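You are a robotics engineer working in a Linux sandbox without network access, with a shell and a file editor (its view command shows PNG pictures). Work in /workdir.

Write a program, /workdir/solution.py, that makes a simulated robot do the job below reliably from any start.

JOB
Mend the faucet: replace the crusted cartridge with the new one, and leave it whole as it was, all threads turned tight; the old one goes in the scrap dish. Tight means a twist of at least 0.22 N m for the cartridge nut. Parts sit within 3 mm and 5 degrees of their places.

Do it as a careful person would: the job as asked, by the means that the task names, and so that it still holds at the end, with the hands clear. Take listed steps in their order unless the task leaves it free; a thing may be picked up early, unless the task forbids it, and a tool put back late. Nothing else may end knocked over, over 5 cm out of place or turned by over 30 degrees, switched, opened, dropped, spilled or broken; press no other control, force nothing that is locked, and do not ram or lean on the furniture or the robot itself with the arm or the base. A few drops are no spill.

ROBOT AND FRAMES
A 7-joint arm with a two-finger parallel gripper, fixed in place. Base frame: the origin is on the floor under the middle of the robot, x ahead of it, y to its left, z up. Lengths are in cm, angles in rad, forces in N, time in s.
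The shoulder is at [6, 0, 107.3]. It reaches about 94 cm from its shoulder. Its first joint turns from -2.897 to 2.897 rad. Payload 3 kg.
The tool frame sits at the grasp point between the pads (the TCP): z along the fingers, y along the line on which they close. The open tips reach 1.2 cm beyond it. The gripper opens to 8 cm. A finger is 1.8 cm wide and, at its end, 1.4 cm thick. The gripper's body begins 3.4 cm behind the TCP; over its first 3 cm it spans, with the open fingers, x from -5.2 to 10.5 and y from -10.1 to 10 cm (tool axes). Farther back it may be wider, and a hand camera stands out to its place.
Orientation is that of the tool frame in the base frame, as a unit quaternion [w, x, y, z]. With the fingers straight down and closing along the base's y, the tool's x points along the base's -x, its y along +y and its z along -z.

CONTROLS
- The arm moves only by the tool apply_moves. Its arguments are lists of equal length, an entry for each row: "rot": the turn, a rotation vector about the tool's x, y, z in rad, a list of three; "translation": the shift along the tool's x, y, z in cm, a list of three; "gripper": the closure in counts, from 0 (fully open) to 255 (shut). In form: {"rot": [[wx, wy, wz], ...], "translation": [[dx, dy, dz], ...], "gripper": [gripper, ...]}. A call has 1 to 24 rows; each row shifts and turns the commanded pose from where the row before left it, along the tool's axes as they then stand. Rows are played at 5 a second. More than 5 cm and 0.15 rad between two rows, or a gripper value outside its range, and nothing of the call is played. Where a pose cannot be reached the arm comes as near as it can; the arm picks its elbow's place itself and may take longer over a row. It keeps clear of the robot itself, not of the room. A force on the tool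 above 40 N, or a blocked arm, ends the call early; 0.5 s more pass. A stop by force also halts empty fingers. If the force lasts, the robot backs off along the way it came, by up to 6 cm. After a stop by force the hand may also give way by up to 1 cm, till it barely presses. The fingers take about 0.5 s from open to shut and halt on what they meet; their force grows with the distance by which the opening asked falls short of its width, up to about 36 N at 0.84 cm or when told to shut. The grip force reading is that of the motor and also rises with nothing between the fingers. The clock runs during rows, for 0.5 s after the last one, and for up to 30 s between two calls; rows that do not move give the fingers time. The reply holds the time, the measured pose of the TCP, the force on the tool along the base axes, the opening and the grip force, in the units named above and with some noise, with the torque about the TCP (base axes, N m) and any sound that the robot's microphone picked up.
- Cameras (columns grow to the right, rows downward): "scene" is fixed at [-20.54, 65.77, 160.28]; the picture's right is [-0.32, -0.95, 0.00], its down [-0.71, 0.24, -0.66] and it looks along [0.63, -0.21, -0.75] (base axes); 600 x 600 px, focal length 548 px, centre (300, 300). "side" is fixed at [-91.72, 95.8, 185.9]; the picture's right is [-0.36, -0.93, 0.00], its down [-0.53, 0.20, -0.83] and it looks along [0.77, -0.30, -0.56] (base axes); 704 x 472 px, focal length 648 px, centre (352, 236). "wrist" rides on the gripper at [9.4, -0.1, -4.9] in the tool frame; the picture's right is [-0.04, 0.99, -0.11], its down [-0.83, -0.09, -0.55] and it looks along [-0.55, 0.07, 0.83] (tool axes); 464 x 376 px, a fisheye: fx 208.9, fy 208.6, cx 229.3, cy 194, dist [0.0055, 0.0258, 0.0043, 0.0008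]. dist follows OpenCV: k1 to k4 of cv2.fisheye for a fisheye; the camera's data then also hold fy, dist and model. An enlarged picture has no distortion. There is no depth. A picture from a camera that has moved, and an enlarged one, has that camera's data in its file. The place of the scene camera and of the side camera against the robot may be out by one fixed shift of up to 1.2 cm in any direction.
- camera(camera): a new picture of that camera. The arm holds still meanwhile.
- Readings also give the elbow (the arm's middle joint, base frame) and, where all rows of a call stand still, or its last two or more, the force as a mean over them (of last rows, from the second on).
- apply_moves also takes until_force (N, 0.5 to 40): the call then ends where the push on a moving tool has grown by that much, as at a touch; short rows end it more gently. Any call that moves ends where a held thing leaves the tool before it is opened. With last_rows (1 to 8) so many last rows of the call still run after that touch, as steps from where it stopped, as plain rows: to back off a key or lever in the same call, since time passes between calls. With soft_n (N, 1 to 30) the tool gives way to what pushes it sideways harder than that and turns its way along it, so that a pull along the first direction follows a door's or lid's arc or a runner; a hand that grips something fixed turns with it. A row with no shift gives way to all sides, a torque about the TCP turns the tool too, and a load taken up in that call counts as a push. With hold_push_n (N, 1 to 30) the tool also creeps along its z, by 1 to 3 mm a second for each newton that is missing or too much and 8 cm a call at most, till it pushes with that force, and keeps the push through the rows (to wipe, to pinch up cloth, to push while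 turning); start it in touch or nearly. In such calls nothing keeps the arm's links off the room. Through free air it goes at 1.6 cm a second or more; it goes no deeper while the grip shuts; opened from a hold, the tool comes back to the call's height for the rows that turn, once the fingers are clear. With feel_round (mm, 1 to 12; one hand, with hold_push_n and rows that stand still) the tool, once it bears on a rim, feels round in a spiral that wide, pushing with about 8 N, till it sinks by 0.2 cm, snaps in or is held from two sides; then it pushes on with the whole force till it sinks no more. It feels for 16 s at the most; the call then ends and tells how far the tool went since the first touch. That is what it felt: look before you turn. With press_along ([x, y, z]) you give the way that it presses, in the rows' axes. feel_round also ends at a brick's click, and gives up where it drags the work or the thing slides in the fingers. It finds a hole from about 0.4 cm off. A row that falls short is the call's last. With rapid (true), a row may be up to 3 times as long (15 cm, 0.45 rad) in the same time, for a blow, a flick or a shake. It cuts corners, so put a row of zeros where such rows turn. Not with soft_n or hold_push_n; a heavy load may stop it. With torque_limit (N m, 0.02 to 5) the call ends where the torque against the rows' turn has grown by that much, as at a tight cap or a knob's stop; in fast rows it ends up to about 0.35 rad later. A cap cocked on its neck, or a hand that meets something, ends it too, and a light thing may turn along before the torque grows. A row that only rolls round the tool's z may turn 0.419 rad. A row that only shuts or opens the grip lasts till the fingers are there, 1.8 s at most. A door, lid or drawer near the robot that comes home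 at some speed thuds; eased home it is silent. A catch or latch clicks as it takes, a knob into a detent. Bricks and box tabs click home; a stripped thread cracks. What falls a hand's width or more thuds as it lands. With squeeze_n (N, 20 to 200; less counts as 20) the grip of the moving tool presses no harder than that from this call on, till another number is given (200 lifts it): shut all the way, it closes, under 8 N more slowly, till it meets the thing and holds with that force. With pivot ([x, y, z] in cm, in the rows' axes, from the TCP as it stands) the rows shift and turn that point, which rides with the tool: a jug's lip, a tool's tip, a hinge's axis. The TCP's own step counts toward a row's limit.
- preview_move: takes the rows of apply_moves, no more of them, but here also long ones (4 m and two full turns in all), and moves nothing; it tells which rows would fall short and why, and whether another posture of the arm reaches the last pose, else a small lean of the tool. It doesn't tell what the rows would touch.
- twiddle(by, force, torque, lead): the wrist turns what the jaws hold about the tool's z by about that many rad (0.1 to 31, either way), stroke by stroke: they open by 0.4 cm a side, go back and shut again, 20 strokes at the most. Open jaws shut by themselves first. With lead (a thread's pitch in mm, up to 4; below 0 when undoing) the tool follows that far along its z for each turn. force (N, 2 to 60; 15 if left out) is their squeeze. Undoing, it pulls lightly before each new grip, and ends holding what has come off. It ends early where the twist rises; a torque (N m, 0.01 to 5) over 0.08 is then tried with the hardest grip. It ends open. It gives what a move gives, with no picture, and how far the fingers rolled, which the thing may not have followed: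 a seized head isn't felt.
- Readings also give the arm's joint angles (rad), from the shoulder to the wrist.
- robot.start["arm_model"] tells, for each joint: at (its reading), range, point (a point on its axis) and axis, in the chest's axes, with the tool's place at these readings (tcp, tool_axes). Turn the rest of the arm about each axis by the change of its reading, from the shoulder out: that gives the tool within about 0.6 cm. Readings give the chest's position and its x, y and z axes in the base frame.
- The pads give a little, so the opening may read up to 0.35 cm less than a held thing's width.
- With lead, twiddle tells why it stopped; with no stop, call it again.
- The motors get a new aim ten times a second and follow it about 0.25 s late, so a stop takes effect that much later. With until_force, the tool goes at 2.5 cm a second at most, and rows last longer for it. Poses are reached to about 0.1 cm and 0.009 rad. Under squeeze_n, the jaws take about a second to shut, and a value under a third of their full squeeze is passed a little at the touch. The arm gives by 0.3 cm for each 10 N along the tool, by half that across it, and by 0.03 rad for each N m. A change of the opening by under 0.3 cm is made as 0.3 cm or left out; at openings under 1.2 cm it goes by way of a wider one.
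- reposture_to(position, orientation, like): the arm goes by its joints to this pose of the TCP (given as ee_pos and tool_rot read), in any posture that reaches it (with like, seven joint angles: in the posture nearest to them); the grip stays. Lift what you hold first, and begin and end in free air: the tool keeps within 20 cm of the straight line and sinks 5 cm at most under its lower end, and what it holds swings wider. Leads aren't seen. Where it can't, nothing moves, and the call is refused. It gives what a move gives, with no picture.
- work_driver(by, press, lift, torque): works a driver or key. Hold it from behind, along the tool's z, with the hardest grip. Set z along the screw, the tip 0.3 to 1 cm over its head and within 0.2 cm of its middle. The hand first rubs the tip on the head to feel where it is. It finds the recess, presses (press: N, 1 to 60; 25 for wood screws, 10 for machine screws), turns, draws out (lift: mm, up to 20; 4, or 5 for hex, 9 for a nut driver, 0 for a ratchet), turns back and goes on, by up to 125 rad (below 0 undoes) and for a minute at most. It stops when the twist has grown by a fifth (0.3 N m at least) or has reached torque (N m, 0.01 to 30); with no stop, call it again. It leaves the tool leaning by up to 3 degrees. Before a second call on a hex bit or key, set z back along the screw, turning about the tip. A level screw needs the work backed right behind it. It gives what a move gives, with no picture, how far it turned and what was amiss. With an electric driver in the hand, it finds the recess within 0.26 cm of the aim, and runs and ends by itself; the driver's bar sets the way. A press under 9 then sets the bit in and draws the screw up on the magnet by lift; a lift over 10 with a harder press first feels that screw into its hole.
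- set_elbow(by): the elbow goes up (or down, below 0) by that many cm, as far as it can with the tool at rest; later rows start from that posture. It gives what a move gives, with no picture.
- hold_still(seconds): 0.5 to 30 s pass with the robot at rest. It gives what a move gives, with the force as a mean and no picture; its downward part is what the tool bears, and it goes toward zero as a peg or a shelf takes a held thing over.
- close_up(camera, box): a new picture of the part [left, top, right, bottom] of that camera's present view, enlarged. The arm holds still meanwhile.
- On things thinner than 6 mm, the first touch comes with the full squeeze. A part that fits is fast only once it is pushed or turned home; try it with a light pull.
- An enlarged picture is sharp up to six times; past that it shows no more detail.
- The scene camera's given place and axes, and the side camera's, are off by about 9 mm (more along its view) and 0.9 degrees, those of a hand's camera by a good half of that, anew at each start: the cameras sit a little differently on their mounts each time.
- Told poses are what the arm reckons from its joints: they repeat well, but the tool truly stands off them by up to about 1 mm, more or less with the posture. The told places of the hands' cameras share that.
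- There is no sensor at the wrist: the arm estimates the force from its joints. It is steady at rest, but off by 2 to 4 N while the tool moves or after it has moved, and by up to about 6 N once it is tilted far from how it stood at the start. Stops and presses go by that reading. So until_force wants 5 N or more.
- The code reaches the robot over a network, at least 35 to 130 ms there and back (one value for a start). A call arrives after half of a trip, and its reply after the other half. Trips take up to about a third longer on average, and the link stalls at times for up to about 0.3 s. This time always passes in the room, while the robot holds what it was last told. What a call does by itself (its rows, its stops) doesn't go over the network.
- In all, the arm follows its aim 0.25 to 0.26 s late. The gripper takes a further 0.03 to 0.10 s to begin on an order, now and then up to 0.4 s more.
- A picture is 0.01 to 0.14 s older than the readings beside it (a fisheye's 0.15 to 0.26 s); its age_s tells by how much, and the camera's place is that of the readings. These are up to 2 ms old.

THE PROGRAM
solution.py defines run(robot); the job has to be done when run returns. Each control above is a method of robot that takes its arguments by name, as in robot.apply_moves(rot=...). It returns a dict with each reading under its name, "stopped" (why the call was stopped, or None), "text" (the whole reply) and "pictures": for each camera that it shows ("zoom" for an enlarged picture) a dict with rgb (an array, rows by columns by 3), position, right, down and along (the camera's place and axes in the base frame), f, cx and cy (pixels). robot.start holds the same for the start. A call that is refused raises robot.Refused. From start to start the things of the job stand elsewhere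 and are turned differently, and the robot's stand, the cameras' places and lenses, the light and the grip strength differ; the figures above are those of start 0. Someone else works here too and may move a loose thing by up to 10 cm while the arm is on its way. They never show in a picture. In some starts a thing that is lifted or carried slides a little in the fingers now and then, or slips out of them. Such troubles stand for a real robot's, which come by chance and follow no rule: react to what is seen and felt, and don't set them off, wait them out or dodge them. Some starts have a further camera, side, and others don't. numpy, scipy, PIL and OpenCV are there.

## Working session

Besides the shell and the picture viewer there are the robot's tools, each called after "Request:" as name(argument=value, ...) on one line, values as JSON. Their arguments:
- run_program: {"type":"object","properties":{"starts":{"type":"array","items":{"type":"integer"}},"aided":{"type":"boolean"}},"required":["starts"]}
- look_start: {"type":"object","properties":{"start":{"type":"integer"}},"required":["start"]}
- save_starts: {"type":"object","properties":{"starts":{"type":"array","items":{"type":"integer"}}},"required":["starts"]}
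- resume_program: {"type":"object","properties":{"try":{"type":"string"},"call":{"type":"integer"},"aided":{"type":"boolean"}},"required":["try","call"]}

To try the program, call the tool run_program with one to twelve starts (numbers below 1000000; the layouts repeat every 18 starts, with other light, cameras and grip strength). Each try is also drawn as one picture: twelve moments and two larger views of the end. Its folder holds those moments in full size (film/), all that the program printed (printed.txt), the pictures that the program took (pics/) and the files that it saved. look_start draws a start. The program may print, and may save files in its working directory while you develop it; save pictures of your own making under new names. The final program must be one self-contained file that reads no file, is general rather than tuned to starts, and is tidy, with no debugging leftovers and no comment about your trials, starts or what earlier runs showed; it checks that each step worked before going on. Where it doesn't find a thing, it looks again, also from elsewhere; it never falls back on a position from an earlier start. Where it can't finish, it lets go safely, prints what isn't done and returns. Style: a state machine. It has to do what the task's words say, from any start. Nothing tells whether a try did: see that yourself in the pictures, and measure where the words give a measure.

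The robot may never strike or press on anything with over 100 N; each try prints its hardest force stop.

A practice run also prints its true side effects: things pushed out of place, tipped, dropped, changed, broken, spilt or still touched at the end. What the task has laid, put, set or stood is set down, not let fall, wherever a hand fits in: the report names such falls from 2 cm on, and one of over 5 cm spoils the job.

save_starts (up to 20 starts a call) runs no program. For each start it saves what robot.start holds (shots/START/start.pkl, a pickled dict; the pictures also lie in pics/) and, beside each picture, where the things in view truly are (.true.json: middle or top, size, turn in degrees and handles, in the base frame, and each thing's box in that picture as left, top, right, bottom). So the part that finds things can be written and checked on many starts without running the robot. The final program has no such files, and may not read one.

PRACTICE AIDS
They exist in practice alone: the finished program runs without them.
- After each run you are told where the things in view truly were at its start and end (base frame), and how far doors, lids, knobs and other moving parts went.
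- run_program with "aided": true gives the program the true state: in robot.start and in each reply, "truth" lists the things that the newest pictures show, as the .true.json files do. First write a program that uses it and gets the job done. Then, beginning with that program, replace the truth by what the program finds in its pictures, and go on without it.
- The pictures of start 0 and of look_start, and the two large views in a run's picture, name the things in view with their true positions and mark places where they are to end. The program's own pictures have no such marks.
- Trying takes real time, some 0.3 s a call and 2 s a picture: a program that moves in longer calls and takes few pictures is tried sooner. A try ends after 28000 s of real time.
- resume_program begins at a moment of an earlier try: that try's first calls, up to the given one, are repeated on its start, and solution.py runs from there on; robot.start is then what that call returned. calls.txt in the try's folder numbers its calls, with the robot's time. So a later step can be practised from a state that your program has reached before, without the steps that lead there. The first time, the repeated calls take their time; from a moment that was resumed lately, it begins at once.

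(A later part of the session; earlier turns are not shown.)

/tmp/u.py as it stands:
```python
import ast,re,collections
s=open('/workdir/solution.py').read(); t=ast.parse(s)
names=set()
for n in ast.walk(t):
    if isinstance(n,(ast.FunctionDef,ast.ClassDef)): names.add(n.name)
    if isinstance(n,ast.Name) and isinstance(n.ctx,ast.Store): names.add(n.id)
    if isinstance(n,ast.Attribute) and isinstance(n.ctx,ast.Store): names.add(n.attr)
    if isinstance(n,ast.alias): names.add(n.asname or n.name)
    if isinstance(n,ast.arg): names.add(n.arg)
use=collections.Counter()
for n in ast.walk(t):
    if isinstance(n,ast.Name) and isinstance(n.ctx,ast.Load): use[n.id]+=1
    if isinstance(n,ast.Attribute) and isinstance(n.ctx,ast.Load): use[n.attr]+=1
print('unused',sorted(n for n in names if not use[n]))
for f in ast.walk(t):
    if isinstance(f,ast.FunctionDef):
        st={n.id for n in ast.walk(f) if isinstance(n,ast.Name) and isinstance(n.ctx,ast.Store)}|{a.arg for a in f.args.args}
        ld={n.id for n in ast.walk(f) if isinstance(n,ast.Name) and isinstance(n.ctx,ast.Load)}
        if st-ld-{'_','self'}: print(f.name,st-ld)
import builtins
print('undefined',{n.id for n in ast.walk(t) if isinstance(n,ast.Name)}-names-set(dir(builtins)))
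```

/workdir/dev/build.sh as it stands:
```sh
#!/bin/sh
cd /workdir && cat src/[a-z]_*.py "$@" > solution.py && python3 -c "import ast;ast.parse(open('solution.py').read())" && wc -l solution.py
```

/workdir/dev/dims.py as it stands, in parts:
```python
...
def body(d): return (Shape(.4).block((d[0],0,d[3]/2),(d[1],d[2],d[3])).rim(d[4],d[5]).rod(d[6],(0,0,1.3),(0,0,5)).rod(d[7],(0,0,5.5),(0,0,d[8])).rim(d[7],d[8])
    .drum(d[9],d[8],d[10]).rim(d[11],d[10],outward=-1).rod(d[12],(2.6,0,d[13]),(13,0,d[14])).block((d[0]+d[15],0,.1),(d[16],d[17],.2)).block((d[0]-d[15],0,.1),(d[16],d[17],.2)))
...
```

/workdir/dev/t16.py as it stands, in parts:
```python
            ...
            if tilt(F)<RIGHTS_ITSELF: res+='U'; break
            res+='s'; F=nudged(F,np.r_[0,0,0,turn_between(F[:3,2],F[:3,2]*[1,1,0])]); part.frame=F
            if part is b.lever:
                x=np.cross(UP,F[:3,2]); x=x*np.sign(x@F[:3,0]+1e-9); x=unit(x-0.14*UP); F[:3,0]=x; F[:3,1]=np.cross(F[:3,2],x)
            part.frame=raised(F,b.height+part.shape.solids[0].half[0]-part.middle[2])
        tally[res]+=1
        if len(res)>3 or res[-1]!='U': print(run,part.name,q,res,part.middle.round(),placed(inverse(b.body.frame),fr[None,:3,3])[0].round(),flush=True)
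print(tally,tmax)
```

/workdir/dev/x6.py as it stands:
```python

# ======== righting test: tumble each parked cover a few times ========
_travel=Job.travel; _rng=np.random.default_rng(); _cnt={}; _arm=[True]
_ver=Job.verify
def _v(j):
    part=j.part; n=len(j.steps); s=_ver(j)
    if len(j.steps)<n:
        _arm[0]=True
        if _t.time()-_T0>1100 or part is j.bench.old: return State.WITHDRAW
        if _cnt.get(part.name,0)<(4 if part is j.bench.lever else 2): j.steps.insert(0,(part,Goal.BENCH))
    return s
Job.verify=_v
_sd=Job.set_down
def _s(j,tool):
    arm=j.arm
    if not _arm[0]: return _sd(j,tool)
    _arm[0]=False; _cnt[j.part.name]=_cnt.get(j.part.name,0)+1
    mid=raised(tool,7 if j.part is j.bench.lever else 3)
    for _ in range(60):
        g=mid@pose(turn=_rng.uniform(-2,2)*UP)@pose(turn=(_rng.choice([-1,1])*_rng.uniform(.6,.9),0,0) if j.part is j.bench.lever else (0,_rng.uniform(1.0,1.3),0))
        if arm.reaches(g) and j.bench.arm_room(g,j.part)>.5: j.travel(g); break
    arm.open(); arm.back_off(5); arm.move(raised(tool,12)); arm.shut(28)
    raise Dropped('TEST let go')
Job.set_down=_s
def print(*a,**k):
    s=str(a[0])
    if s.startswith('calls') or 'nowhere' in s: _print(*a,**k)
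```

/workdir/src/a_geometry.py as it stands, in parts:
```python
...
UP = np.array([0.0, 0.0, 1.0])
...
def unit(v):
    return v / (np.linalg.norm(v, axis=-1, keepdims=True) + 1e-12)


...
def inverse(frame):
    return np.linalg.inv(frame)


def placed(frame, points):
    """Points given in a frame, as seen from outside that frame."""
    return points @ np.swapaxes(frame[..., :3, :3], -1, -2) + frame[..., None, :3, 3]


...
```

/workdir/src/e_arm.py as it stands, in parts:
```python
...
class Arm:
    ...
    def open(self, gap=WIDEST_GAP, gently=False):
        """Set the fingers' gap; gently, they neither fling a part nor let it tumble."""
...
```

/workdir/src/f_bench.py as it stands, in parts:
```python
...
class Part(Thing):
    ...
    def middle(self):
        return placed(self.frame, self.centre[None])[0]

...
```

```bash
cd /workdir && python3 - <<'E'
s=open('/workdir/dev/t16.py').read()
s=s.replace("part.frame=F\n","""part.frame=F
            if part is b.lever:
                x=np.cross(UP,F[:3,2]); x=x*np.sign(x@F[:3,0]+1e-9); x=unit(x-0.14*UP); F[:3,0]=x; F[:3,1]=np.cross(F[:3,2],x)
""")
s=s.replace("part.middle.round(),flush","part.middle.round(),placed(inverse(b.body.frame),fr[None,:3,3])[0].round(),flush")
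open('/workdir/dev/t16.py','w').write(s)
E
export OMP_NUM_THREADS=1; (SRC=/workdir/dev/src_v3 timeout 570 python3 dev/t16.py 12 > /tmp/t16a.txt 2>&1; ) & timeout 570 python3 dev/t16.py 12; wait; echo OLD; cat /tmp/t16a.txt
```

```text
044_start113 cartridge nut 1 ddddddndU [62. 33. 77.] [12.  7.  2.]
044_start122 cartridge nut 1 ! [59. 22. 76.] [11. -1.  2.]
044_start122 cartridge nut 1 d! [59. 22. 76.] [12. -1.  2.]
044_start123 new cartridge 1 ddddsU [11. 74. 75.] [5. 7. 2.]
057_start164 cartridge nut 2 ! [57. 50. 76.] [11.  2.  2.]
057_start165 new cartridge 3 ! [26. 89. 76.] [-14.   9.   2.]
057_start176 cartridge nut 1 ddndU [71. 16. 76.] [13.  0.  2.]
057_start176 new cartridge 1 ! [53. 81. 76.] [-46.   1.   2.]
058_start145 new cartridge 1 ! [65.  6. 75.] [1. 9. 2.]
Counter({'U': 99, 'sU': 90, 'dU': 12, '!': 5, 'ssU': 2, 'dsU': 2, 'nsU': 2, 'ddddddndU': 1, 'd!': 1, 'ddddsU': 1, 'ddndU': 1}) 6.916792154312134
OLD
044_start113 cartridge nut 1 ddddsU [22. 67. 77.] [12.  7.  2.]
044_start114 lever 2 ssssssssssss [57. 46. 76.] [25. -3.  3.]
044_start115 shroud 2 sssssssU [61. 41. 76.] [13. 11.  3.]
044_start119 cartridge nut 1 ! [64. 21. 77.] [15. -2.  2.]
044_start122 cartridge nut 1 ! [59. 22. 76.] [11. -1.  2.]
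044_start122 cartridge nut 1 d! [59. 22. 76.] [12. -1.  2.]
044_start123 new cartridge 1 ddddsU [11. 74. 75.] [5. 7. 2.]
057_start164 cartridge nut 2 ! [57. 50. 76.] [11.  2.  2.]
057_start165 new cartridge 3 ! [26. 89. 76.] [-14.   9.   2.]
057_start176 cartridge nut 1 ddndU [71. 16. 76.] [13.  0.  2.]
057_start176 new cartridge 1 ! [53. 81. 76.] [-46.   1.   2.]
058_start145 new cartridge 1 ! [65.  6. 75.] [1. 9. 2.]
Counter({'U': 99, 'sU': 82, 'dU': 10, 'ssU': 8, '!': 6, 'dsU': 3, 'ddddsU': 2, 'nsU': 2, 'ssssssssssss': 1, 'sssssssU': 1, 'd!': 1, 'ddndU': 1}) 7.90043830871582
```

```bash
cd /workdir && sed -i 's/(4 if part is j.bench.lever else 2)/(3 if part is j.bench.lever else 1)/' dev/x6.py && dev/build.sh dev/tail.py dev/x6.py
```

```text
2135 solution.py
```

Request:
run_program(starts=[189,199,193,184,187,180], aided=true)

```text
start 189: the program ran to its end; ended at 1225 s after 666 calls; force stops 0; side effects: none; picture: runs/066_start189/film.png
truly, at the start (base frame, cm): new cartridge middle [24.9, 79.1, 77.5], turned -1.0 degrees; faucet shroud middle [34.7, 62.3, 82.5], turned -41.0 degrees; faucet lever middle [37.4, 59.9, 85.8], turned -41.0 degrees; faucet scrap top [63.8, 50.0, 74.5], turned -72.0 degrees
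truly, at the end (base frame, cm): new cartridge middle [24.9, 79.1, 77.5], turned -1.0 degrees; cartridge nut middle [22.1, 57.4, 75.3], turned -55.0 degrees; faucet shroud middle [27.3, 49.6, 75.9], turned -1.0 degrees; faucet lever middle [53.0, 36.3, 75.5], turned -112.0 degrees; crusted cartridge middle [62.2, 51.0, 77.9], turned -136.0 degrees; faucet scrap top [63.8, 50.0, 74.5], turned -72.0 degrees; scrap dish middle [63.8, 50.0, 75.6], turned -72.0 degrees
calls 666 pics 117 real 881

start 199: the program ran to its end; ended at 1113 s after 594 calls; force stops 1, the hardest at 40 N; side effects: none; picture: runs/066_start199/film.png
truly, at the start (base frame, cm): new cartridge middle [45.3, 21.9, 77.1], turned -180.0 degrees; faucet shroud middle [57.5, 9.1, 82.0], turned -97.0 degrees; faucet lever middle [57.0, 5.5, 85.4], turned -97.0 degrees; faucet scrap top [45.3, -12.7, 74.1], turned -76.0 degrees; scrap dish middle [45.3, -12.7, 75.1], turned -76.0 degrees
truly, at the end (base frame, cm): new cartridge middle [45.3, 21.9, 77.1], turned -180.0 degrees; cartridge nut middle [70.7, -29.2, 74.9], turned -149.0 degrees; faucet shroud middle [52.5, -28.6, 75.5], turned -117.0 degrees; faucet lever middle [62.0, 40.0, 75.1], turned 23.0 degrees; crusted cartridge middle [47.1, -11.6, 75.9], turned -146.0 degrees; faucet scrap top [45.2, -12.7, 74.1], turned -75.0 degrees; scrap dish middle [45.2, -12.7, 75.1], turned -75.0 degrees; leaflet middle [80.6, 8.5, 86.8], turned -100.0 degrees
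calls 594 pics 98 real 834

start 193: the program ran to its end; ended at 1331 s after 709 calls; force stops 0; side effects: none; picture: runs/066_start193/film.png
truly, at the start (base frame, cm): new cartridge middle [4.2, 51.7, 77.0], turned 100.0 degrees; faucet shroud middle [16.5, 59.7, 81.9], turned -32.0 degrees; faucet lever middle [19.5, 57.8, 85.2], turned -32.0 degrees; faucet scrap top [26.9, 39.5, 74.2], turned -46.0 degrees; scrap dish middle [26.9, 39.5, 75.2], turned -46.0 degrees
truly, at the end (base frame, cm): new cartridge middle [4.2, 51.7, 77.0], turned 100.0 degrees; cartridge nut middle [6.9, 43.8, 74.9], turned -25.0 degrees; faucet shroud middle [-3.8, 60.6, 75.5], turned -105.0 degrees; faucet lever middle [43.1, 28.4, 75.1], turned -64.0 degrees; crusted cartridge middle [25.6, 40.1, 75.9], turned 9.0 degrees; faucet scrap top [26.9, 39.5, 74.2], turned -46.0 degrees; scrap dish middle [26.9, 39.5, 75.2], turned -46.0 degrees; leaflet middle [34.8, 71.9, 87.4], turned -25.0 degrees
calls 709 pics 121 real 961

start 184: the program ran to its end; ended at 1621 s after 839 calls; force stops 0; side effects: none; picture: runs/066_start184/film.png
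truly, at the start (base frame, cm): new cartridge middle [9.5, 64.8, 76.5], turned 90.0 degrees; faucet shroud middle [20.8, 52.5, 81.3], turned -36.0 degrees; faucet lever middle [23.6, 50.5, 84.5], turned -36.0 degrees; faucet scrap top [33.2, 29.5, 73.7], turned -47.0 degrees
truly, at the end (base frame, cm): new cartridge middle [9.0, 65.5, 76.5], turned 86.0 degrees; cartridge nut middle [-6.5, 57.6, 74.5], turned 116.0 degrees; faucet shroud middle [46.0, 40.8, 75.0], turned 158.0 degrees; faucet lever middle [-3.0, 74.2, 74.6], turned 102.0 degrees; crusted cartridge middle [28.5, 24.3, 76.9], turned -10.0 degrees; faucet scrap top [30.0, 25.5, 73.7], turned -58.0 degrees; scrap dish middle [30.0, 25.5, 74.7], turned -58.0 degrees; leaflet middle [42.3, 63.3, 86.6], turned -20.0 degrees
calls 839 pics 152 real 1150

start 187: the program ran to its end; ended at 1620 s after 870 calls; force stops 0; side effects: none; picture: runs/066_start187/film.png
truly, at the start (base frame, cm): new cartridge middle [10.5, 51.1, 76.6], turned 115.0 degrees; faucet shroud middle [26.0, 54.0, 81.4], turned -49.0 degrees; faucet lever middle [28.3, 51.4, 84.6], turned -49.0 degrees; faucet scrap top [45.2, 33.5, 73.8], turned -93.0 degrees
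truly, at the end (base frame, cm): new cartridge middle [10.5, 51.1, 76.6], turned 115.0 degrees; cartridge nut middle [58.3, 54.3, 74.6], turned 45.0 degrees; faucet shroud middle [63.0, 36.0, 75.1], turned 38.0 degrees; faucet lever middle [-3.0, 70.9, 74.7], turned -180.0 degrees; crusted cartridge middle [25.8, 53.9, 81.9], turned -49.0 degrees; faucet scrap top [45.2, 33.5, 73.8], turned -93.0 degrees; scrap dish middle [45.2, 33.5, 74.9], turned -93.0 degrees; leaflet middle [37.7, 77.1, 86.4], turned -55.0 degrees
calls 870 pics 157 real 1162

start 180: the program ran to its end; ended at 1630 s after 878 calls; force stops 0; side effects: none; picture: runs/066_start180/film.png
truly, at the start (base frame, cm): new cartridge middle [33.5, 69.1, 77.1], turned -175.0 degrees; faucet shroud middle [36.0, 55.1, 81.9], turned -43.0 degrees; faucet lever middle [38.6, 52.7, 85.2], turned -43.0 degrees; faucet scrap top [41.8, 30.5, 74.2], turned -30.0 degrees; scrap dish middle [41.8, 30.5, 75.2], turned -30.0 degrees
truly, at the end (base frame, cm): new cartridge middle [33.5, 69.1, 77.1], turned -175.0 degrees; cartridge nut middle [23.6, 72.9, 75.0], turned -156.0 degrees; faucet shroud middle [58.3, 50.5, 75.6], turned -40.0 degrees; faucet lever middle [66.9, 25.9, 75.2], turned -26.0 degrees; crusted cartridge middle [43.7, 30.3, 76.0], turned -98.0 degrees; faucet scrap top [41.8, 30.5, 74.2], turned -30.0 degrees; scrap dish middle [41.8, 30.5, 75.2], turned -30.0 degrees
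calls 878 pics 158 real 1158
```

```bash
cd /workdir && dev/build.sh; cat > dev/s.sh <<'E'
#!/bin/sh
for r in /workdir/runs/$1_*; do echo "== $(basename $r)"; grep '!!' $r/log.txt | sort | uniq -c | sort -rn | sed 's/ *!! Trouble//; s/ *!! Dropped//; s/^ *//' | cut -c1-90 | tr '\n' ' '; echo
grep -E '^[A-Z]|!!' $r/log.txt | awk '$1=="NEXT_STEP"{printf "\n  %s: ",$3 substr($4,1,3)} $1=="VERIFY"{printf "[%s]",$NF} $1=="!!"{printf "!"} $1=="GRIP"{printf "g"} $1=="DRAG"{printf "d"} $1=="UNTWIST"{printf "UNTWIST"} $1=="GIVE_UP"{printf "GIVEUP"}' | grep '!' | tr -d '\n'; echo; done
E
chmod +x dev/s.sh; dev/s.sh 066
```

```text
2045 solution.py
== 066_start180
6('TEST let go') 3('it is not where it was') 2('there is no room to move it') 2('it slipped out of the fingers') 
  lever(36: g![t180]![t180]g[t90]g![t0]  lever(14: g![t180]g[t90]g![t0]  lever(62: g![t90]g![t0]  shroud(36: g![t0]  cartridgenut: g![t64]g![t180]g[t90]g[t0]  crustedcar: g![t90]d![t90]d![t90]
== 066_start184
6('it is not where it was') 4('TEST let go') 3('it slipped out of the fingers') 
  lever(20: g![t90]g![t0]  lever(58: g![t0]  lever(5.: ![t0]  lever(3.: g![t0]  shroud(20: g![t90]g![t172]g![t180]g[t90]g![t0]  cartridgenut: g![t180]g[t90]g![t0]  crustedcar: g![t90]g![t0]
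== 066_start187
5('TEST let go') 3('it is not where it was') 
  lever(25: g![t180]g[t90]g![t0]  lever(13: g![t0]  lever(14: g![t90]g![t0]  shroud(25: g![t180]g[t90]g![t0]  cartridgenut: g![t180]g[t90]g[t90]g[t0]
== 066_start189
6('TEST let go') 2('it slipped out of the fingers') 1('it is not where it was') 
  lever(34: g![t0]  lever(16: g![t180]g![t0]  lever(50: g![t90]g![t0]  shroud(34: g![t180]g[t90]g[t0]  cartridgenut: g![t180]g[t90]g[t0]  crustedcar: g![t90]g![t0]
== 066_start193
6('TEST let go') 2('there is no room to move it') 2('the arm met something on its way') 2('it is not where it was') 2('it slipped out of the fingers') 
  lever(16: g![t90]g![t0]  lever(54: g![t90]g![t0]  lever(43: g![t0]  shroud(16: g![t0]g![t133]g[t90]![t90]![t90]g![t0]  cartridgenut: g![t0]  crustedcar: g![t90]d![t90]d![t90]
== 066_start199
6('TEST let go') 4('it is not where it was') 2('there is no room to move it') 
  lever(57: g![t90]g![t0]  lever(61: g![t90]g![t0]  lever(51: g![t90]g![t0]  shroud(57: g![t180]g[t90]g![t0]  cartridgenut: g![t0]  crustedcar: g![t90]d![t90]d![t90]
```

```bash
cd /workdir && dev/build.sh && awk 'length>100' solution.py; python3 /tmp/u.py; wc -l solution.py; ls runs | tail -8
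```

```text
2045 solution.py
unused ['_', 'approach', 'check_stem', 'drag', 'give_up', 'make_room', 'measure', 'next_step', 'press', 'release', 'scrap', 'seek', 'survey', 'tighten', 'unscrew', 'verify', 'withdraw']
undefined set()
2045 solution.py
064_start181
065_start193
066_start180
066_start184
066_start187
066_start189
066_start193
066_start199
```

```bash
cd /workdir && sed -n 1,520p solution.py
```

```text
"""Mend a faucet: replace its crusted cartridge with the new one.

The lever, the shroud and the cartridge nut come off and are stood on the bench. The crusted
cartridge goes in the scrap dish and the new one in its seat. Then the nut is screwed down tight,
and the shroud and the lever are pressed back on.

Things are found by fitting the outlines of simple solid models to the edges in the pictures.
The same models tell where the hand has room. Job, at the end of the file, is the state machine.
"""

import copy
import math
from dataclasses import dataclass
from enum import Enum, auto
from functools import cached_property, lru_cache
from itertools import chain
from operator import itemgetter

import cv2
import numpy as np
from scipy import ndimage
from scipy.optimize import least_squares
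from scipy.spatial.transform import Rotation

# ---------------------------------------------------------------- geometry
# Lengths are in cm and angles in rad. A pose is a 4 x 4 matrix, or a stack of them.

UP = np.array([0.0, 0.0, 1.0])
first = itemgetter(0)


def unit(v):
    return v / (np.linalg.norm(v, axis=-1, keepdims=True) + 1e-12)


def square_to(v, axis):
    """The direction nearest to v that is at right angles to the axis."""
    return unit(v - (v * axis).sum(-1, keepdims=True) * axis)


def wrap(angle):
    return (angle + math.pi) % (2 * math.pi) - math.pi


def pose(place=(0, 0, 0), turn=(0, 0, 0)):
    """The pose (or poses) with this place and this rotation vector."""
    place, turn = np.broadcast_arrays(np.asarray(place, float), np.asarray(turn, float))
    out = np.zeros(place.shape[:-1] + (4, 4))
    axes = Rotation.from_rotvec(turn.reshape(-1, 3).copy()).as_matrix()
    out[..., :3, :3] = axes.reshape(place.shape[:-1] + (3, 3))
    out[..., :3, 3] = place
    out[..., 3, 3] = 1
    return out


def inverse(frame):
    return np.linalg.inv(frame)


def placed(frame, points):
    """Points given in a frame, as seen from outside that frame."""
    return points @ np.swapaxes(frame[..., :3, :3], -1, -2) + frame[..., None, :3, 3]


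def raised(frame, height):
    return pose(height * UP) @ frame


def at_height(frame, height):
    return raised(frame, height - frame[2, 3])


def turn_between(a, b):
    """The shortest rotation vector that takes direction a to direction b."""
    axis = np.cross(a, b)
    return unit(axis) * math.atan2(np.linalg.norm(axis), np.dot(a, b))


def heading(frame):
    return math.atan2(frame[1, 0], frame[0, 0])


def tilt(frame):
    return math.acos(np.clip(frame[2, 2], -1, 1))


def turned_alike(frames, other):
    return np.abs(frames - other)[:, :3, :3].max((1, 2)) < 0.3


def level(angle):
    return np.array([math.cos(angle), math.sin(angle), 0.0])


def flat_distance(a, b):
    return np.linalg.norm(np.asarray(a)[..., :2] - np.asarray(b)[..., :2], axis=-1)


def disc(middle, radius, step):
    """A level grid of points round a middle."""
    line = np.arange(-round(radius / step), round(radius / step) + 1) * step
    x, y = (v.ravel() for v in np.meshgrid(line, line))
    keep = np.hypot(x, y) <= radius + 1e-6
    return np.c_[x[keep], y[keep], np.zeros(keep.sum())] + middle


class Solid:
    """A box, or a cylinder along its own z, given by its frame and half sizes."""

    def __init__(self, frame, half, is_round, rounding=0.0):
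        self.frame, self.half = frame, np.asarray(half, float)
        self.is_round, self.rounding = is_round, rounding
        self.inward = inverse(frame)

    def distance(self, points):
        p = np.abs(placed(self.inward, points))
        if self.is_round:
            over = np.stack([np.hypot(p[..., 0], p[..., 1]), p[..., 2]], -1) - self.half[1:]
        else:
            over = p - self.half
        return np.linalg.norm(np.maximum(over, 0), axis=-1) + np.minimum(over.max(-1), 0)

    def hides(self, points, eye, margin):
        """Which lines from the points to the eye pass through the solid, grown by margin."""
        half = self.half + margin - 0.35 * self.rounding
        p = placed(self.inward, points)
        d = placed(self.inward, eye[None]) - p + 1e-9
        ends = np.stack([(-half - p) / d, (half - p) / d])
        enter, leave = ends.min(0), ends.max(0)
        if self.is_round:
            a = (d[:, :2] ** 2).sum(1)
            b = (p[:, :2] * d[:, :2]).sum(1)
            root = np.sqrt(np.maximum(b * b - a * ((p[:, :2] ** 2).sum(1) - half[0] ** 2), 0))
            enter[:, :2] = ((-b - root) / a)[:, None]
            leave[:, :2] = ((-b + root) / a)[:, None]
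        return np.maximum(enter.max(1), 0) < np.minimum(leave.min(1), 1)


class Shape:
    """A thing as a set of solids, with marks along the edges that a camera may see.

    A mark holds its point, the edge's direction, the normals of the two faces that meet
    there (zero along the flank of a cylinder) and the radius to which the edge is rounded.
    """

    def __init__(self, spacing, chrome=False):
        self.spacing, self.chrome = spacing, chrome
        self.solids = []
        self.marks = np.zeros((0, 13))

    def _mark(self, frame, points, along, face_a, face_b, rounding):
        vectors = [np.broadcast_to(v, points.shape) @ frame[:3, :3].T
                   for v in (along, face_a, face_b)]
        rows = np.hstack([placed(frame, points), *vectors, np.full((len(points), 1), rounding)])
        self.marks = np.vstack([self.marks, rows])

    def _spread(self, length):
        count = max(1, round(length / self.spacing))
        return (np.arange(count) + 0.5) / count - 0.5

    def rim(self, radius, z, facing=1, outward=1, rounding=0.0):
        angles = 2 * math.pi * self._spread(2 * math.pi * radius)
        radial = np.c_[np.cos(angles), np.sin(angles), 0 * angles]
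        points = radial * (radius - rounding) + UP * (z - facing * rounding)
        self._mark(pose(), points, np.cross(UP, radial), facing * UP, outward * radial, rounding)
        return self

    def rod(self, radius, start, end, rounding=0.0, marked=True):
        start, end = np.asarray(start, float), np.asarray(end, float)
        length = np.linalg.norm(end - start)
        frame = pose((start + end) / 2, turn_between(UP, end - start))
        self.solids.append(Solid(frame, (radius, radius, length / 2), True, rounding))
        for side in (UP, -UP) if marked else ():
            points = np.outer(self._spread(length) * (length - 2 * rounding), UP)
            self._mark(frame, points, side, 0.0, 0.0, radius)
        return self

    def drum(self, radius, foot, top, rounding=0.0):
        self.rod(radius, foot * UP, top * UP, rounding)
        return self.rim(radius, top, rounding=rounding).rim(radius, foot, facing=-1)

    def block(self, middle, size, turn=(0, 0, 0), rounding=0.0, marked=True):
        frame, half, axes = pose(middle, turn), np.asarray(size) / 2, np.eye(3)
        self.solids.append(Solid(frame, half, False, rounding))
        core = half - rounding
        for i, j, k in ((0, 1, 2), (1, 2, 0), (2, 0, 1)) if marked else ():
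            for a in (axes[j], -axes[j]):
                for b in (axes[k], -axes[k]):
                    points = (np.outer(2 * self._spread(size[i]), axes[i]) + a + b) * core
                    self._mark(frame, points, axes[i], a, b, rounding)
        return self

    def add(self, other, frame=None, scale=1.0):
        """Take in another shape, scaled and then placed."""
        frame = pose() if frame is None else frame
        for s in other.solids:
            own = s.frame.copy()
            own[:3, 3] *= scale
            self.solids.append(Solid(frame @ own, s.half * scale, s.is_round, s.rounding * scale))
        m = other.marks
        self._mark(frame, m[:, :3] * scale, m[:, 3:6], m[:, 6:9], m[:, 9:12], m[:, 12:] * scale)
        return self

    def scaled(self, scale):
        return Shape(self.spacing, self.chrome).add(self, scale=scale)

    def distance(self, points):
        return np.min([s.distance(points) for s in self.solids], axis=0)

    def hides(self, points, eye, margin=-0.04):
        return np.any([s.hides(points, eye, margin) for s in self.solids], axis=0)

    @cached_property
    def skin(self):
        """Points spread over the solids' surfaces."""
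        out = []
        for s in self.solids:
            lines = [np.linspace(-h, h, 2 + int(h / self.spacing)) for h in s.half]
            if s.is_round:
                ring = [s.half[0] * level(a) for a in np.arange(12) * math.pi / 6]
                points = np.array([p + z * UP for p in ring for z in lines[2]])
            else:
                points = np.stack(np.meshgrid(*lines), -1).reshape(-1, 3)
                points = points[(np.abs(points) > s.half - 1e-6).any(1)]
            out.append(placed(s.frame, points))
        return np.vstack(out)

    def outline(self, eyes, every=1):
        """For each eye: the edge points, their directions, normals and weights (0 if unseen)."""
        marks = self.marks[::every]
        point, along, face_a, face_b = (marks[:, i:i + 3] for i in (0, 3, 6, 9))
        rounding = marks[:, 12]
        sight = eyes[..., None, :] - point
        across = sight - (sight * along).sum(-1, keepdims=True) * along
        reach = np.linalg.norm(across, axis=-1) + 1e-9
        across /= reach[..., None]
        side = np.cross(along, across)
        side *= np.where((side * (face_a + face_b)).sum(-1, keepdims=True) < -1e-9, -1, 1)
        near = np.minimum(rounding / reach, 1)[..., None]
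        edge = point + rounding[:, None] * (near * across + np.sqrt(1 - near ** 2) * side)
        a, b = (sight * face_a).sum(-1) > 0, (sight * face_b).sum(-1) > 0
        seen = np.where(face_a.any(1), np.where(rounding > 0, a ^ b, a | b), reach > rounding)
        outward = np.where(rounding[:, None] > 0, side, face_a + face_b)
        return edge, along, outward, seen * reach / np.linalg.norm(sight, axis=-1)


@dataclass(eq=False)
class Thing:
    name: str
    shape: Shape
    frame: np.ndarray = None

    @property
    def place(self):
        return self.frame[:3, 3]

    @property
    def skin(self):
        return placed(self.frame, self.shape.skin)

    def distance(self, points):
        return self.shape.distance(placed(inverse(self.frame), points))

    def hides(self, points, eye, margin):
        inward = inverse(self.frame)
        return self.shape.hides(placed(inward, points), placed(inward, eye[None])[0], margin)


# ------------------------------------------------------------------ shapes
# Each shape stands on its origin. The spout and the lever point along x, and a cartridge's
# key along -y. The faucet and its parts share one size factor, which is measured.

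USUAL_SIZE = 0.97
BOARD_TOP = 0.78
DISH_FLOOR = 0.4
DISH_ROOM = (5.0, 3.8, 3.2)     # how far from the dish's origin a thing in it has its middle
LEAFLET_LEAN = 1.09

BASE = (Shape(0.4)
        .block((0, 0, BOARD_TOP / 2), (12, 10, BOARD_TOP))
        .block((7.06, 0, 0.1), (2.1, 2.25, 0.2)).block((-7.06, 0, 0.1), (2.1, 2.25, 0.2))
        .rod(3.05, BOARD_TOP * UP, 1.32 * UP, marked=False).rim(3.05, 1.32)
        .rod(2.56, 1.4 * UP, 5.3 * UP).rod(2.845, 5.7 * UP, 6.6 * UP)
        .rod(0.95, (2.6, 0, 3.8), (9, 0, 5.45)).rod(0.87, (9, 0, 5.45), (16, 0, 7.3))
        .rod(0.95, (16, 0, 7.3), (18.4, 0, 6.8), marked=False)
        .rod(1.0, (18.6, 0, 4.3), (18.3, 0, 7.1), marked=False))
BODY = Shape(0.4).add(BASE).rim(2.845, 6.6).drum(2.04, 6.6, 8.06)
CARTRIDGE = (Shape(0.25).drum(1.735, 0, 3.78).rod(1.14, 3.78 * UP, 4.63 * UP).rim(1.14, 4.63)
             .block((0, 0, 5.74), (0.89, 0.89, 2.06), rounding=0.07)
             .block((0, -1.85, 2.49), (0.58, 0.42, 1.8), rounding=0.07))
KEY_FACE = np.array([(x, -2.08, z) for x in (-0.15, 0.15) for z in (1.9, 2.3, 2.7, 3.1)])
NUT = Shape(0.3).drum(2.465, 0, 2.39).rim(1.22, 2.39, outward=-1).rim(2.1, 0, -1, -1)
SHROUD = (Shape(0.3, chrome=True).drum(2.845, 0, 3.58)
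          .rim(1.33, 3.58, outward=-1).rim(2.65, 0, -1, -1))
LEVER = (Shape(0.3, chrome=True).drum(2.1, 0, 2.78, 0.37)
         .block((5.5, 0, 2.27), (7.9, 1.52, 0.46), rounding=0.15))
LEVER_DROOP = 0.14      # how far the lever's arm slopes down when it lies on its side
DISH = (Shape(0.5).block((0, 0, DISH_FLOOR / 2), (11, 8.4, DISH_FLOOR), marked=False)
        .block((0, 4.62, 1.37), (11, 0.25, 2.74)).block((0, -4.62, 1.37), (11, 0.25, 2.74))
        .block((6.0, 0, 1.37), (0.25, 8.2, 2.74)).block((-6.0, 0, 1.37), (0.25, 8.2, 2.74)))
LEAFLET_FACE = pose(turn=(LEAFLET_LEAN, 0, 0)) @ pose((0, 14.8, 0))
LEAFLET = (Shape(1.0).add(Shape(1.0).block((0, 0, 0), (41.2, 29.6, 0.2)), LEAFLET_FACE)
           .block((0, 9.6, 0.1), (41.2, 19, 0.2), marked=False))


@dataclass(frozen=True)
class Hold:
    """Where a part can be pinched: how high, how wide, and at which turns about its axis."""
    height: float
    width: float
    turns: tuple = tuple(range(0, 360, 10))
    cost: float = 0.0
    flats: bool = False     # whether the pads close on flat faces, which fixes the part's turn


@dataclass(frozen=True)
class Kind:
    shape: Shape
    seat: float         # height of its foot over the bench when it is fitted
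    entry: float        # how far over that it begins to fit closely
    rest: float         # how far over that it may stand until it is pushed or turned home
    is_round: bool
    holds: tuple


CARTRIDGE_KIND = Kind(CARTRIDGE, 5.61, 2.45, 0.3, False, (
    Hold(6.15, 0.89, (0, 90, 180, 270), flats=True),
    Hold(2.7, 3.47, (*range(40, 141, 10), *range(220, 321, 10)), cost=2),
    Hold(6.2, 1.1, cost=6)))
NUT_KIND = Kind(NUT, 7.32, 1.0, 0.6, True, (
    Hold(2.05, 5.05),
    Hold(1.2, 5.05, cost=2),
    Hold(0.65, 5.05, cost=5)))
SHROUD_KIND = Kind(SHROUD, 6.61, 3.1, 0.5, True, (
    Hold(3.3, 5.69),
    Hold(1.6, 5.69, cost=2)))
LEVER_KIND = Kind(LEVER, 10.48, 1.9, 0.6, False, (
    Hold(2.2, 4.2, (0, 180)),
    Hold(2.2, 4.2, cost=1),
    Hold(0.8, 4.2, (80, 90, 100, 260, 270, 280), cost=2),
    Hold(0.35, 4.2, (80, 90, 100, 260, 270, 280), cost=4),
    Hold(0.8, 4.2, cost=8)))
FAUCET = (Shape(0.4).add(BASE).add(SHROUD, pose(SHROUD_KIND.seat * UP))
          .add(LEVER, pose(LEVER_KIND.seat * UP)))

# The hand, in the tool frame: palm, connector, camera with its stalk, and wrist.
PALM = Shape(1.0).block((0, 0, -4.9), (4.4, 20.2, 3.0)).block((0, 0, -8.4), (6.2, 20.2, 4.0))
HAND = (Shape(1.0).add(PALM).block((-4.0, 0, -8.7), (2.4, 9.0, 5.4))
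        .block((10.3, 0, -6.3), (2.8, 3.0, 2.8), (0, -0.58, 0))
        .rod(0.7, (10.3, 0, -7.0), (3.0, 0, -11.5)).rod(5.5, -30 * UP, -11 * UP))


@lru_cache(maxsize=None)
def fingers(gap):
    shape = Shape(0.6)
    for side in (1, -1):
        shape.block((0, side * (gap / 2 + 0.7), 0.15), (1.8, 1.4, 2.1))
        shape.block((0, side * (gap / 2 + 1.7), -2.1), (2.0, 2.0, 2.6))
    return shape


# ------------------------------------------------------------------ vision

EDGE_BINS = 12


class Mount:
    """How a camera truly sits, relative to where its data say it does."""

    def __init__(self):
        self.error = pose()


class View:
    """One picture with its camera, and the things (the hand) that block its sight."""

    def __init__(self, picture, mount=None, blockers=()):
        self.rgb = np.asarray(picture["rgb"])
        self.size = np.array(self.rgb.shape[1::-1])
        self.told = pose(picture["position"])
        self.told[:3, :3] = np.column_stack([picture[k] for k in ("right", "down", "along")])
        self.focal = np.array([picture["f"], picture.get("fy", picture["f"])])
        self.centre = np.array([picture["cx"], picture["cy"]]) - 0.5
        self.fisheye = picture["dist"] if picture.get("model") == "fisheye" else None
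        self.mount = mount or Mount()
        self.blockers = list(blockers)

    @property
    def frame(self):
        return self.told @ self.mount.error

    @property
    def eye(self):
        return self.frame[:3, 3]

    def lens(self, local):
        """Pixels of points given in the camera's own frame."""
        xy, z = local[..., :2], local[..., 2:]
        if self.fisheye is None:
            return self.centre + self.focal * xy / np.maximum(z, 1e-3)
        radius = np.linalg.norm(xy, axis=-1, keepdims=True) + 1e-9
        angle = np.arctan2(radius, z)
        bent = angle * np.polyval([*self.fisheye[::-1], 1], angle ** 2)
        return self.centre + self.focal * xy * bent / radius

    def project(self, points):
        return self.lens(placed(inverse(self.frame), points))

    def index(self, pixels):
        """Rows and columns of these pixels, and which of them lie in the picture."""
        whole = np.rint(np.clip(pixels, 0, self.size - 1)).astype(np.int32)
        inside = ((whole > 1) & (whole < self.size - 2)).all(-1)
        if self.fisheye is not None:
            inside &= np.linalg.norm(pixels - self.centre, axis=-1) < 0.49 * self.size[0]
        return whole[..., 1], whole[..., 0], inside

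    def sample(self, image, points):
        """The image's values where these points show, and which of them show at all."""
        rows, columns, inside = self.index(self.project(points))
        return image[rows, columns], inside

    def open_to(self, points, others=(), margin=0.15):
        """Which points are hidden neither by the hand nor by these other things."""
        free = np.ones(len(points), bool)
        for thing in (*self.blockers, *others):
            free &= ~thing.hides(points, self.eye, margin)
        return free

    @cached_property
    def tint(self):
        """How much redder and how much bluer than the green bench each pixel is."""
        tone = np.log(cv2.GaussianBlur(self.rgb.astype(np.float32), (0, 0), 1.2) + 8)
        tint = tone[..., [0, 2]] - tone[..., 1:2]
        steps = np.arange(-0.6, 0.07, 0.02)
        pixels = tint.reshape(-1, 2)
        counts = np.histogramdd(pixels, [steps] * 2, weights=np.clip(-pixels.sum(1), 0, 0.3) ** 2)
        counts = ndimage.gaussian_filter(counts[0], 1)
        return tint - steps[list(np.unravel_index(counts.argmax(), counts.shape))] - 0.01

    @cached_property
    def colours(self):
        """Masks of the pixels that look like the bench, stand out from it, are red, or blue."""
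        redder, bluer = self.tint[..., 0], self.tint[..., 1]
        bench = np.hypot(redder, bluer) < 0.11
        grey = np.log(cv2.GaussianBlur(self.rgb.mean(2), (0, 0), 1.0) + 10)
        contrast = cv2.morphologyEx(grey, cv2.MORPH_GRADIENT, np.ones((5, 5), np.uint8))
        return {"bench": bench, "other": ~bench, "odd": ~bench | (contrast > 0.25),
                "red": redder > 0.7, "blue": (bluer > 0.35) & (redder < 0)}

    @cached_property
    def edges(self):
        """Edge points, and for each direction and pixel the nearest one that runs that way."""
        tone = np.log(cv2.GaussianBlur(self.rgb.astype(np.float32), (0, 0), 1.0) + 25)
        grey = tone.mean(2, keepdims=True)
        hue = cv2.GaussianBlur(tone - grey, (0, 0), 0.7)
        tone = np.dstack([grey, hue])
        gx, gy = (cv2.Sobel(tone, cv2.CV_32F, *d, scale=1 / 8) for d in ((1, 0), (0, 1)))
        xx, yy, xy = (gx * gx).sum(2), (gy * gy).sum(2), (gx * gy).sum(2)
        angle = 0.5 * np.arctan2(2 * xy, xx - yy)
        strength = np.sqrt((xx + yy + np.hypot(xx - yy, 2 * xy)) / 2)
        floor = max(2.6 * np.percentile(strength[strength > 0], 35), 0.007)
        grain = cv2.medianBlur(np.minimum(200 * strength / floor, 250).astype(np.uint8), 15)
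        floor = floor * np.maximum(grain / 100, 1)
        normal = np.dstack([np.cos(angle), np.sin(angle)])
        slope = (normal * np.minimum(strength / floor * 100, 30000)[..., None]).astype(np.int16)
        thin = cv2.Canny(slope[..., 0].copy(), slope[..., 1].copy(), 100, 200, L2gradient=True)
        rows, columns = np.nonzero(thin)
        n = normal[rows, columns]
        before, on, after = (
            ndimage.map_coordinates(strength, [rows + k * n[:, 1], columns + k * n[:, 0]],
                                    order=1, mode="nearest") for k in (-1, 0, 1))
        offset = (after - before) / np.maximum(2 * (2 * on - before - after), 1e-6)
        points = np.c_[columns, rows] + np.clip(offset, -0.7, 0.7)[:, None] * n
        points = np.vstack([points, [-1e4, -1e4]])
        nearest = np.full((EDGE_BINS, *thin.shape), len(points) - 1, np.int32)
        for k in range(EDGE_BINS):
            off_course = np.abs(wrap(2 * (angle[rows, columns] - k * math.pi / EDGE_BINS))) / 2
            chosen = np.flatnonzero(off_course < 0.3)
            if len(chosen):
                blank = np.ones(thin.shape, np.uint8)
                blank[rows[chosen], columns[chosen]] = 0
                labels = cv2.distanceTransformWithLabels(blank, cv2.DIST_L2, 5,
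                                                         labelType=cv2.DIST_LABEL_PIXEL)[1]
                nearest[k] = chosen[labels - 1]
        return points, nearest

    def match(self, shape, frames, every=1):
        """Pair the shape's outline, in each of these frames, with the picture's edges."""
        relative = inverse(self.frame) @ frames
        edge, along, outward, weight = shape.outline(inverse(relative)[..., :3, 3], every)
        local = placed(relative, edge)
        pixels = self.lens(local)
        run = self.lens(placed(relative, edge + 0.02 * along)) - pixels
        normal = unit(run[..., ::-1] * [-1, 1])
        angle = np.arctan2(normal[..., 1], normal[..., 0])
        bins = np.rint(angle * EDGE_BINS / math.pi).astype(np.int32) % EDGE_BINS
        rows, columns, inside = self.index(pixels)
        points, nearest = self.edges
        depth = local[..., 2] if self.fisheye is None else np.linalg.norm(local, axis=-1)
        return Match(edge, outward, pixels, normal, points[nearest[bins, rows, columns]],
                     np.abs(depth) / self.focal[0], weight, inside)


@dataclass
class Match:
    edge: np.ndarray        # outline points in the shape's frame
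    outward: np.ndarray     # the shape's normals there
    pixels: np.ndarray      # where the points would show
    normal: np.ndarray
    found: np.ndarray       # the nearest edge point that runs the same way
    pixel_size: np.ndarray
    weight: np.ndarray
    inside: np.ndarray

    def closeness(self, tolerance):
        miss = np.linalg.norm(self.found - self.pixels, axis=-1)
        return np.exp(-0.5 * miss ** 2 / ((tolerance / self.pixel_size) ** 2 + 1))

    def misses(self, view, frames, scale=1.0):
        """By how many cm the outline would lie beside its edges with the shape in these frames."""
```

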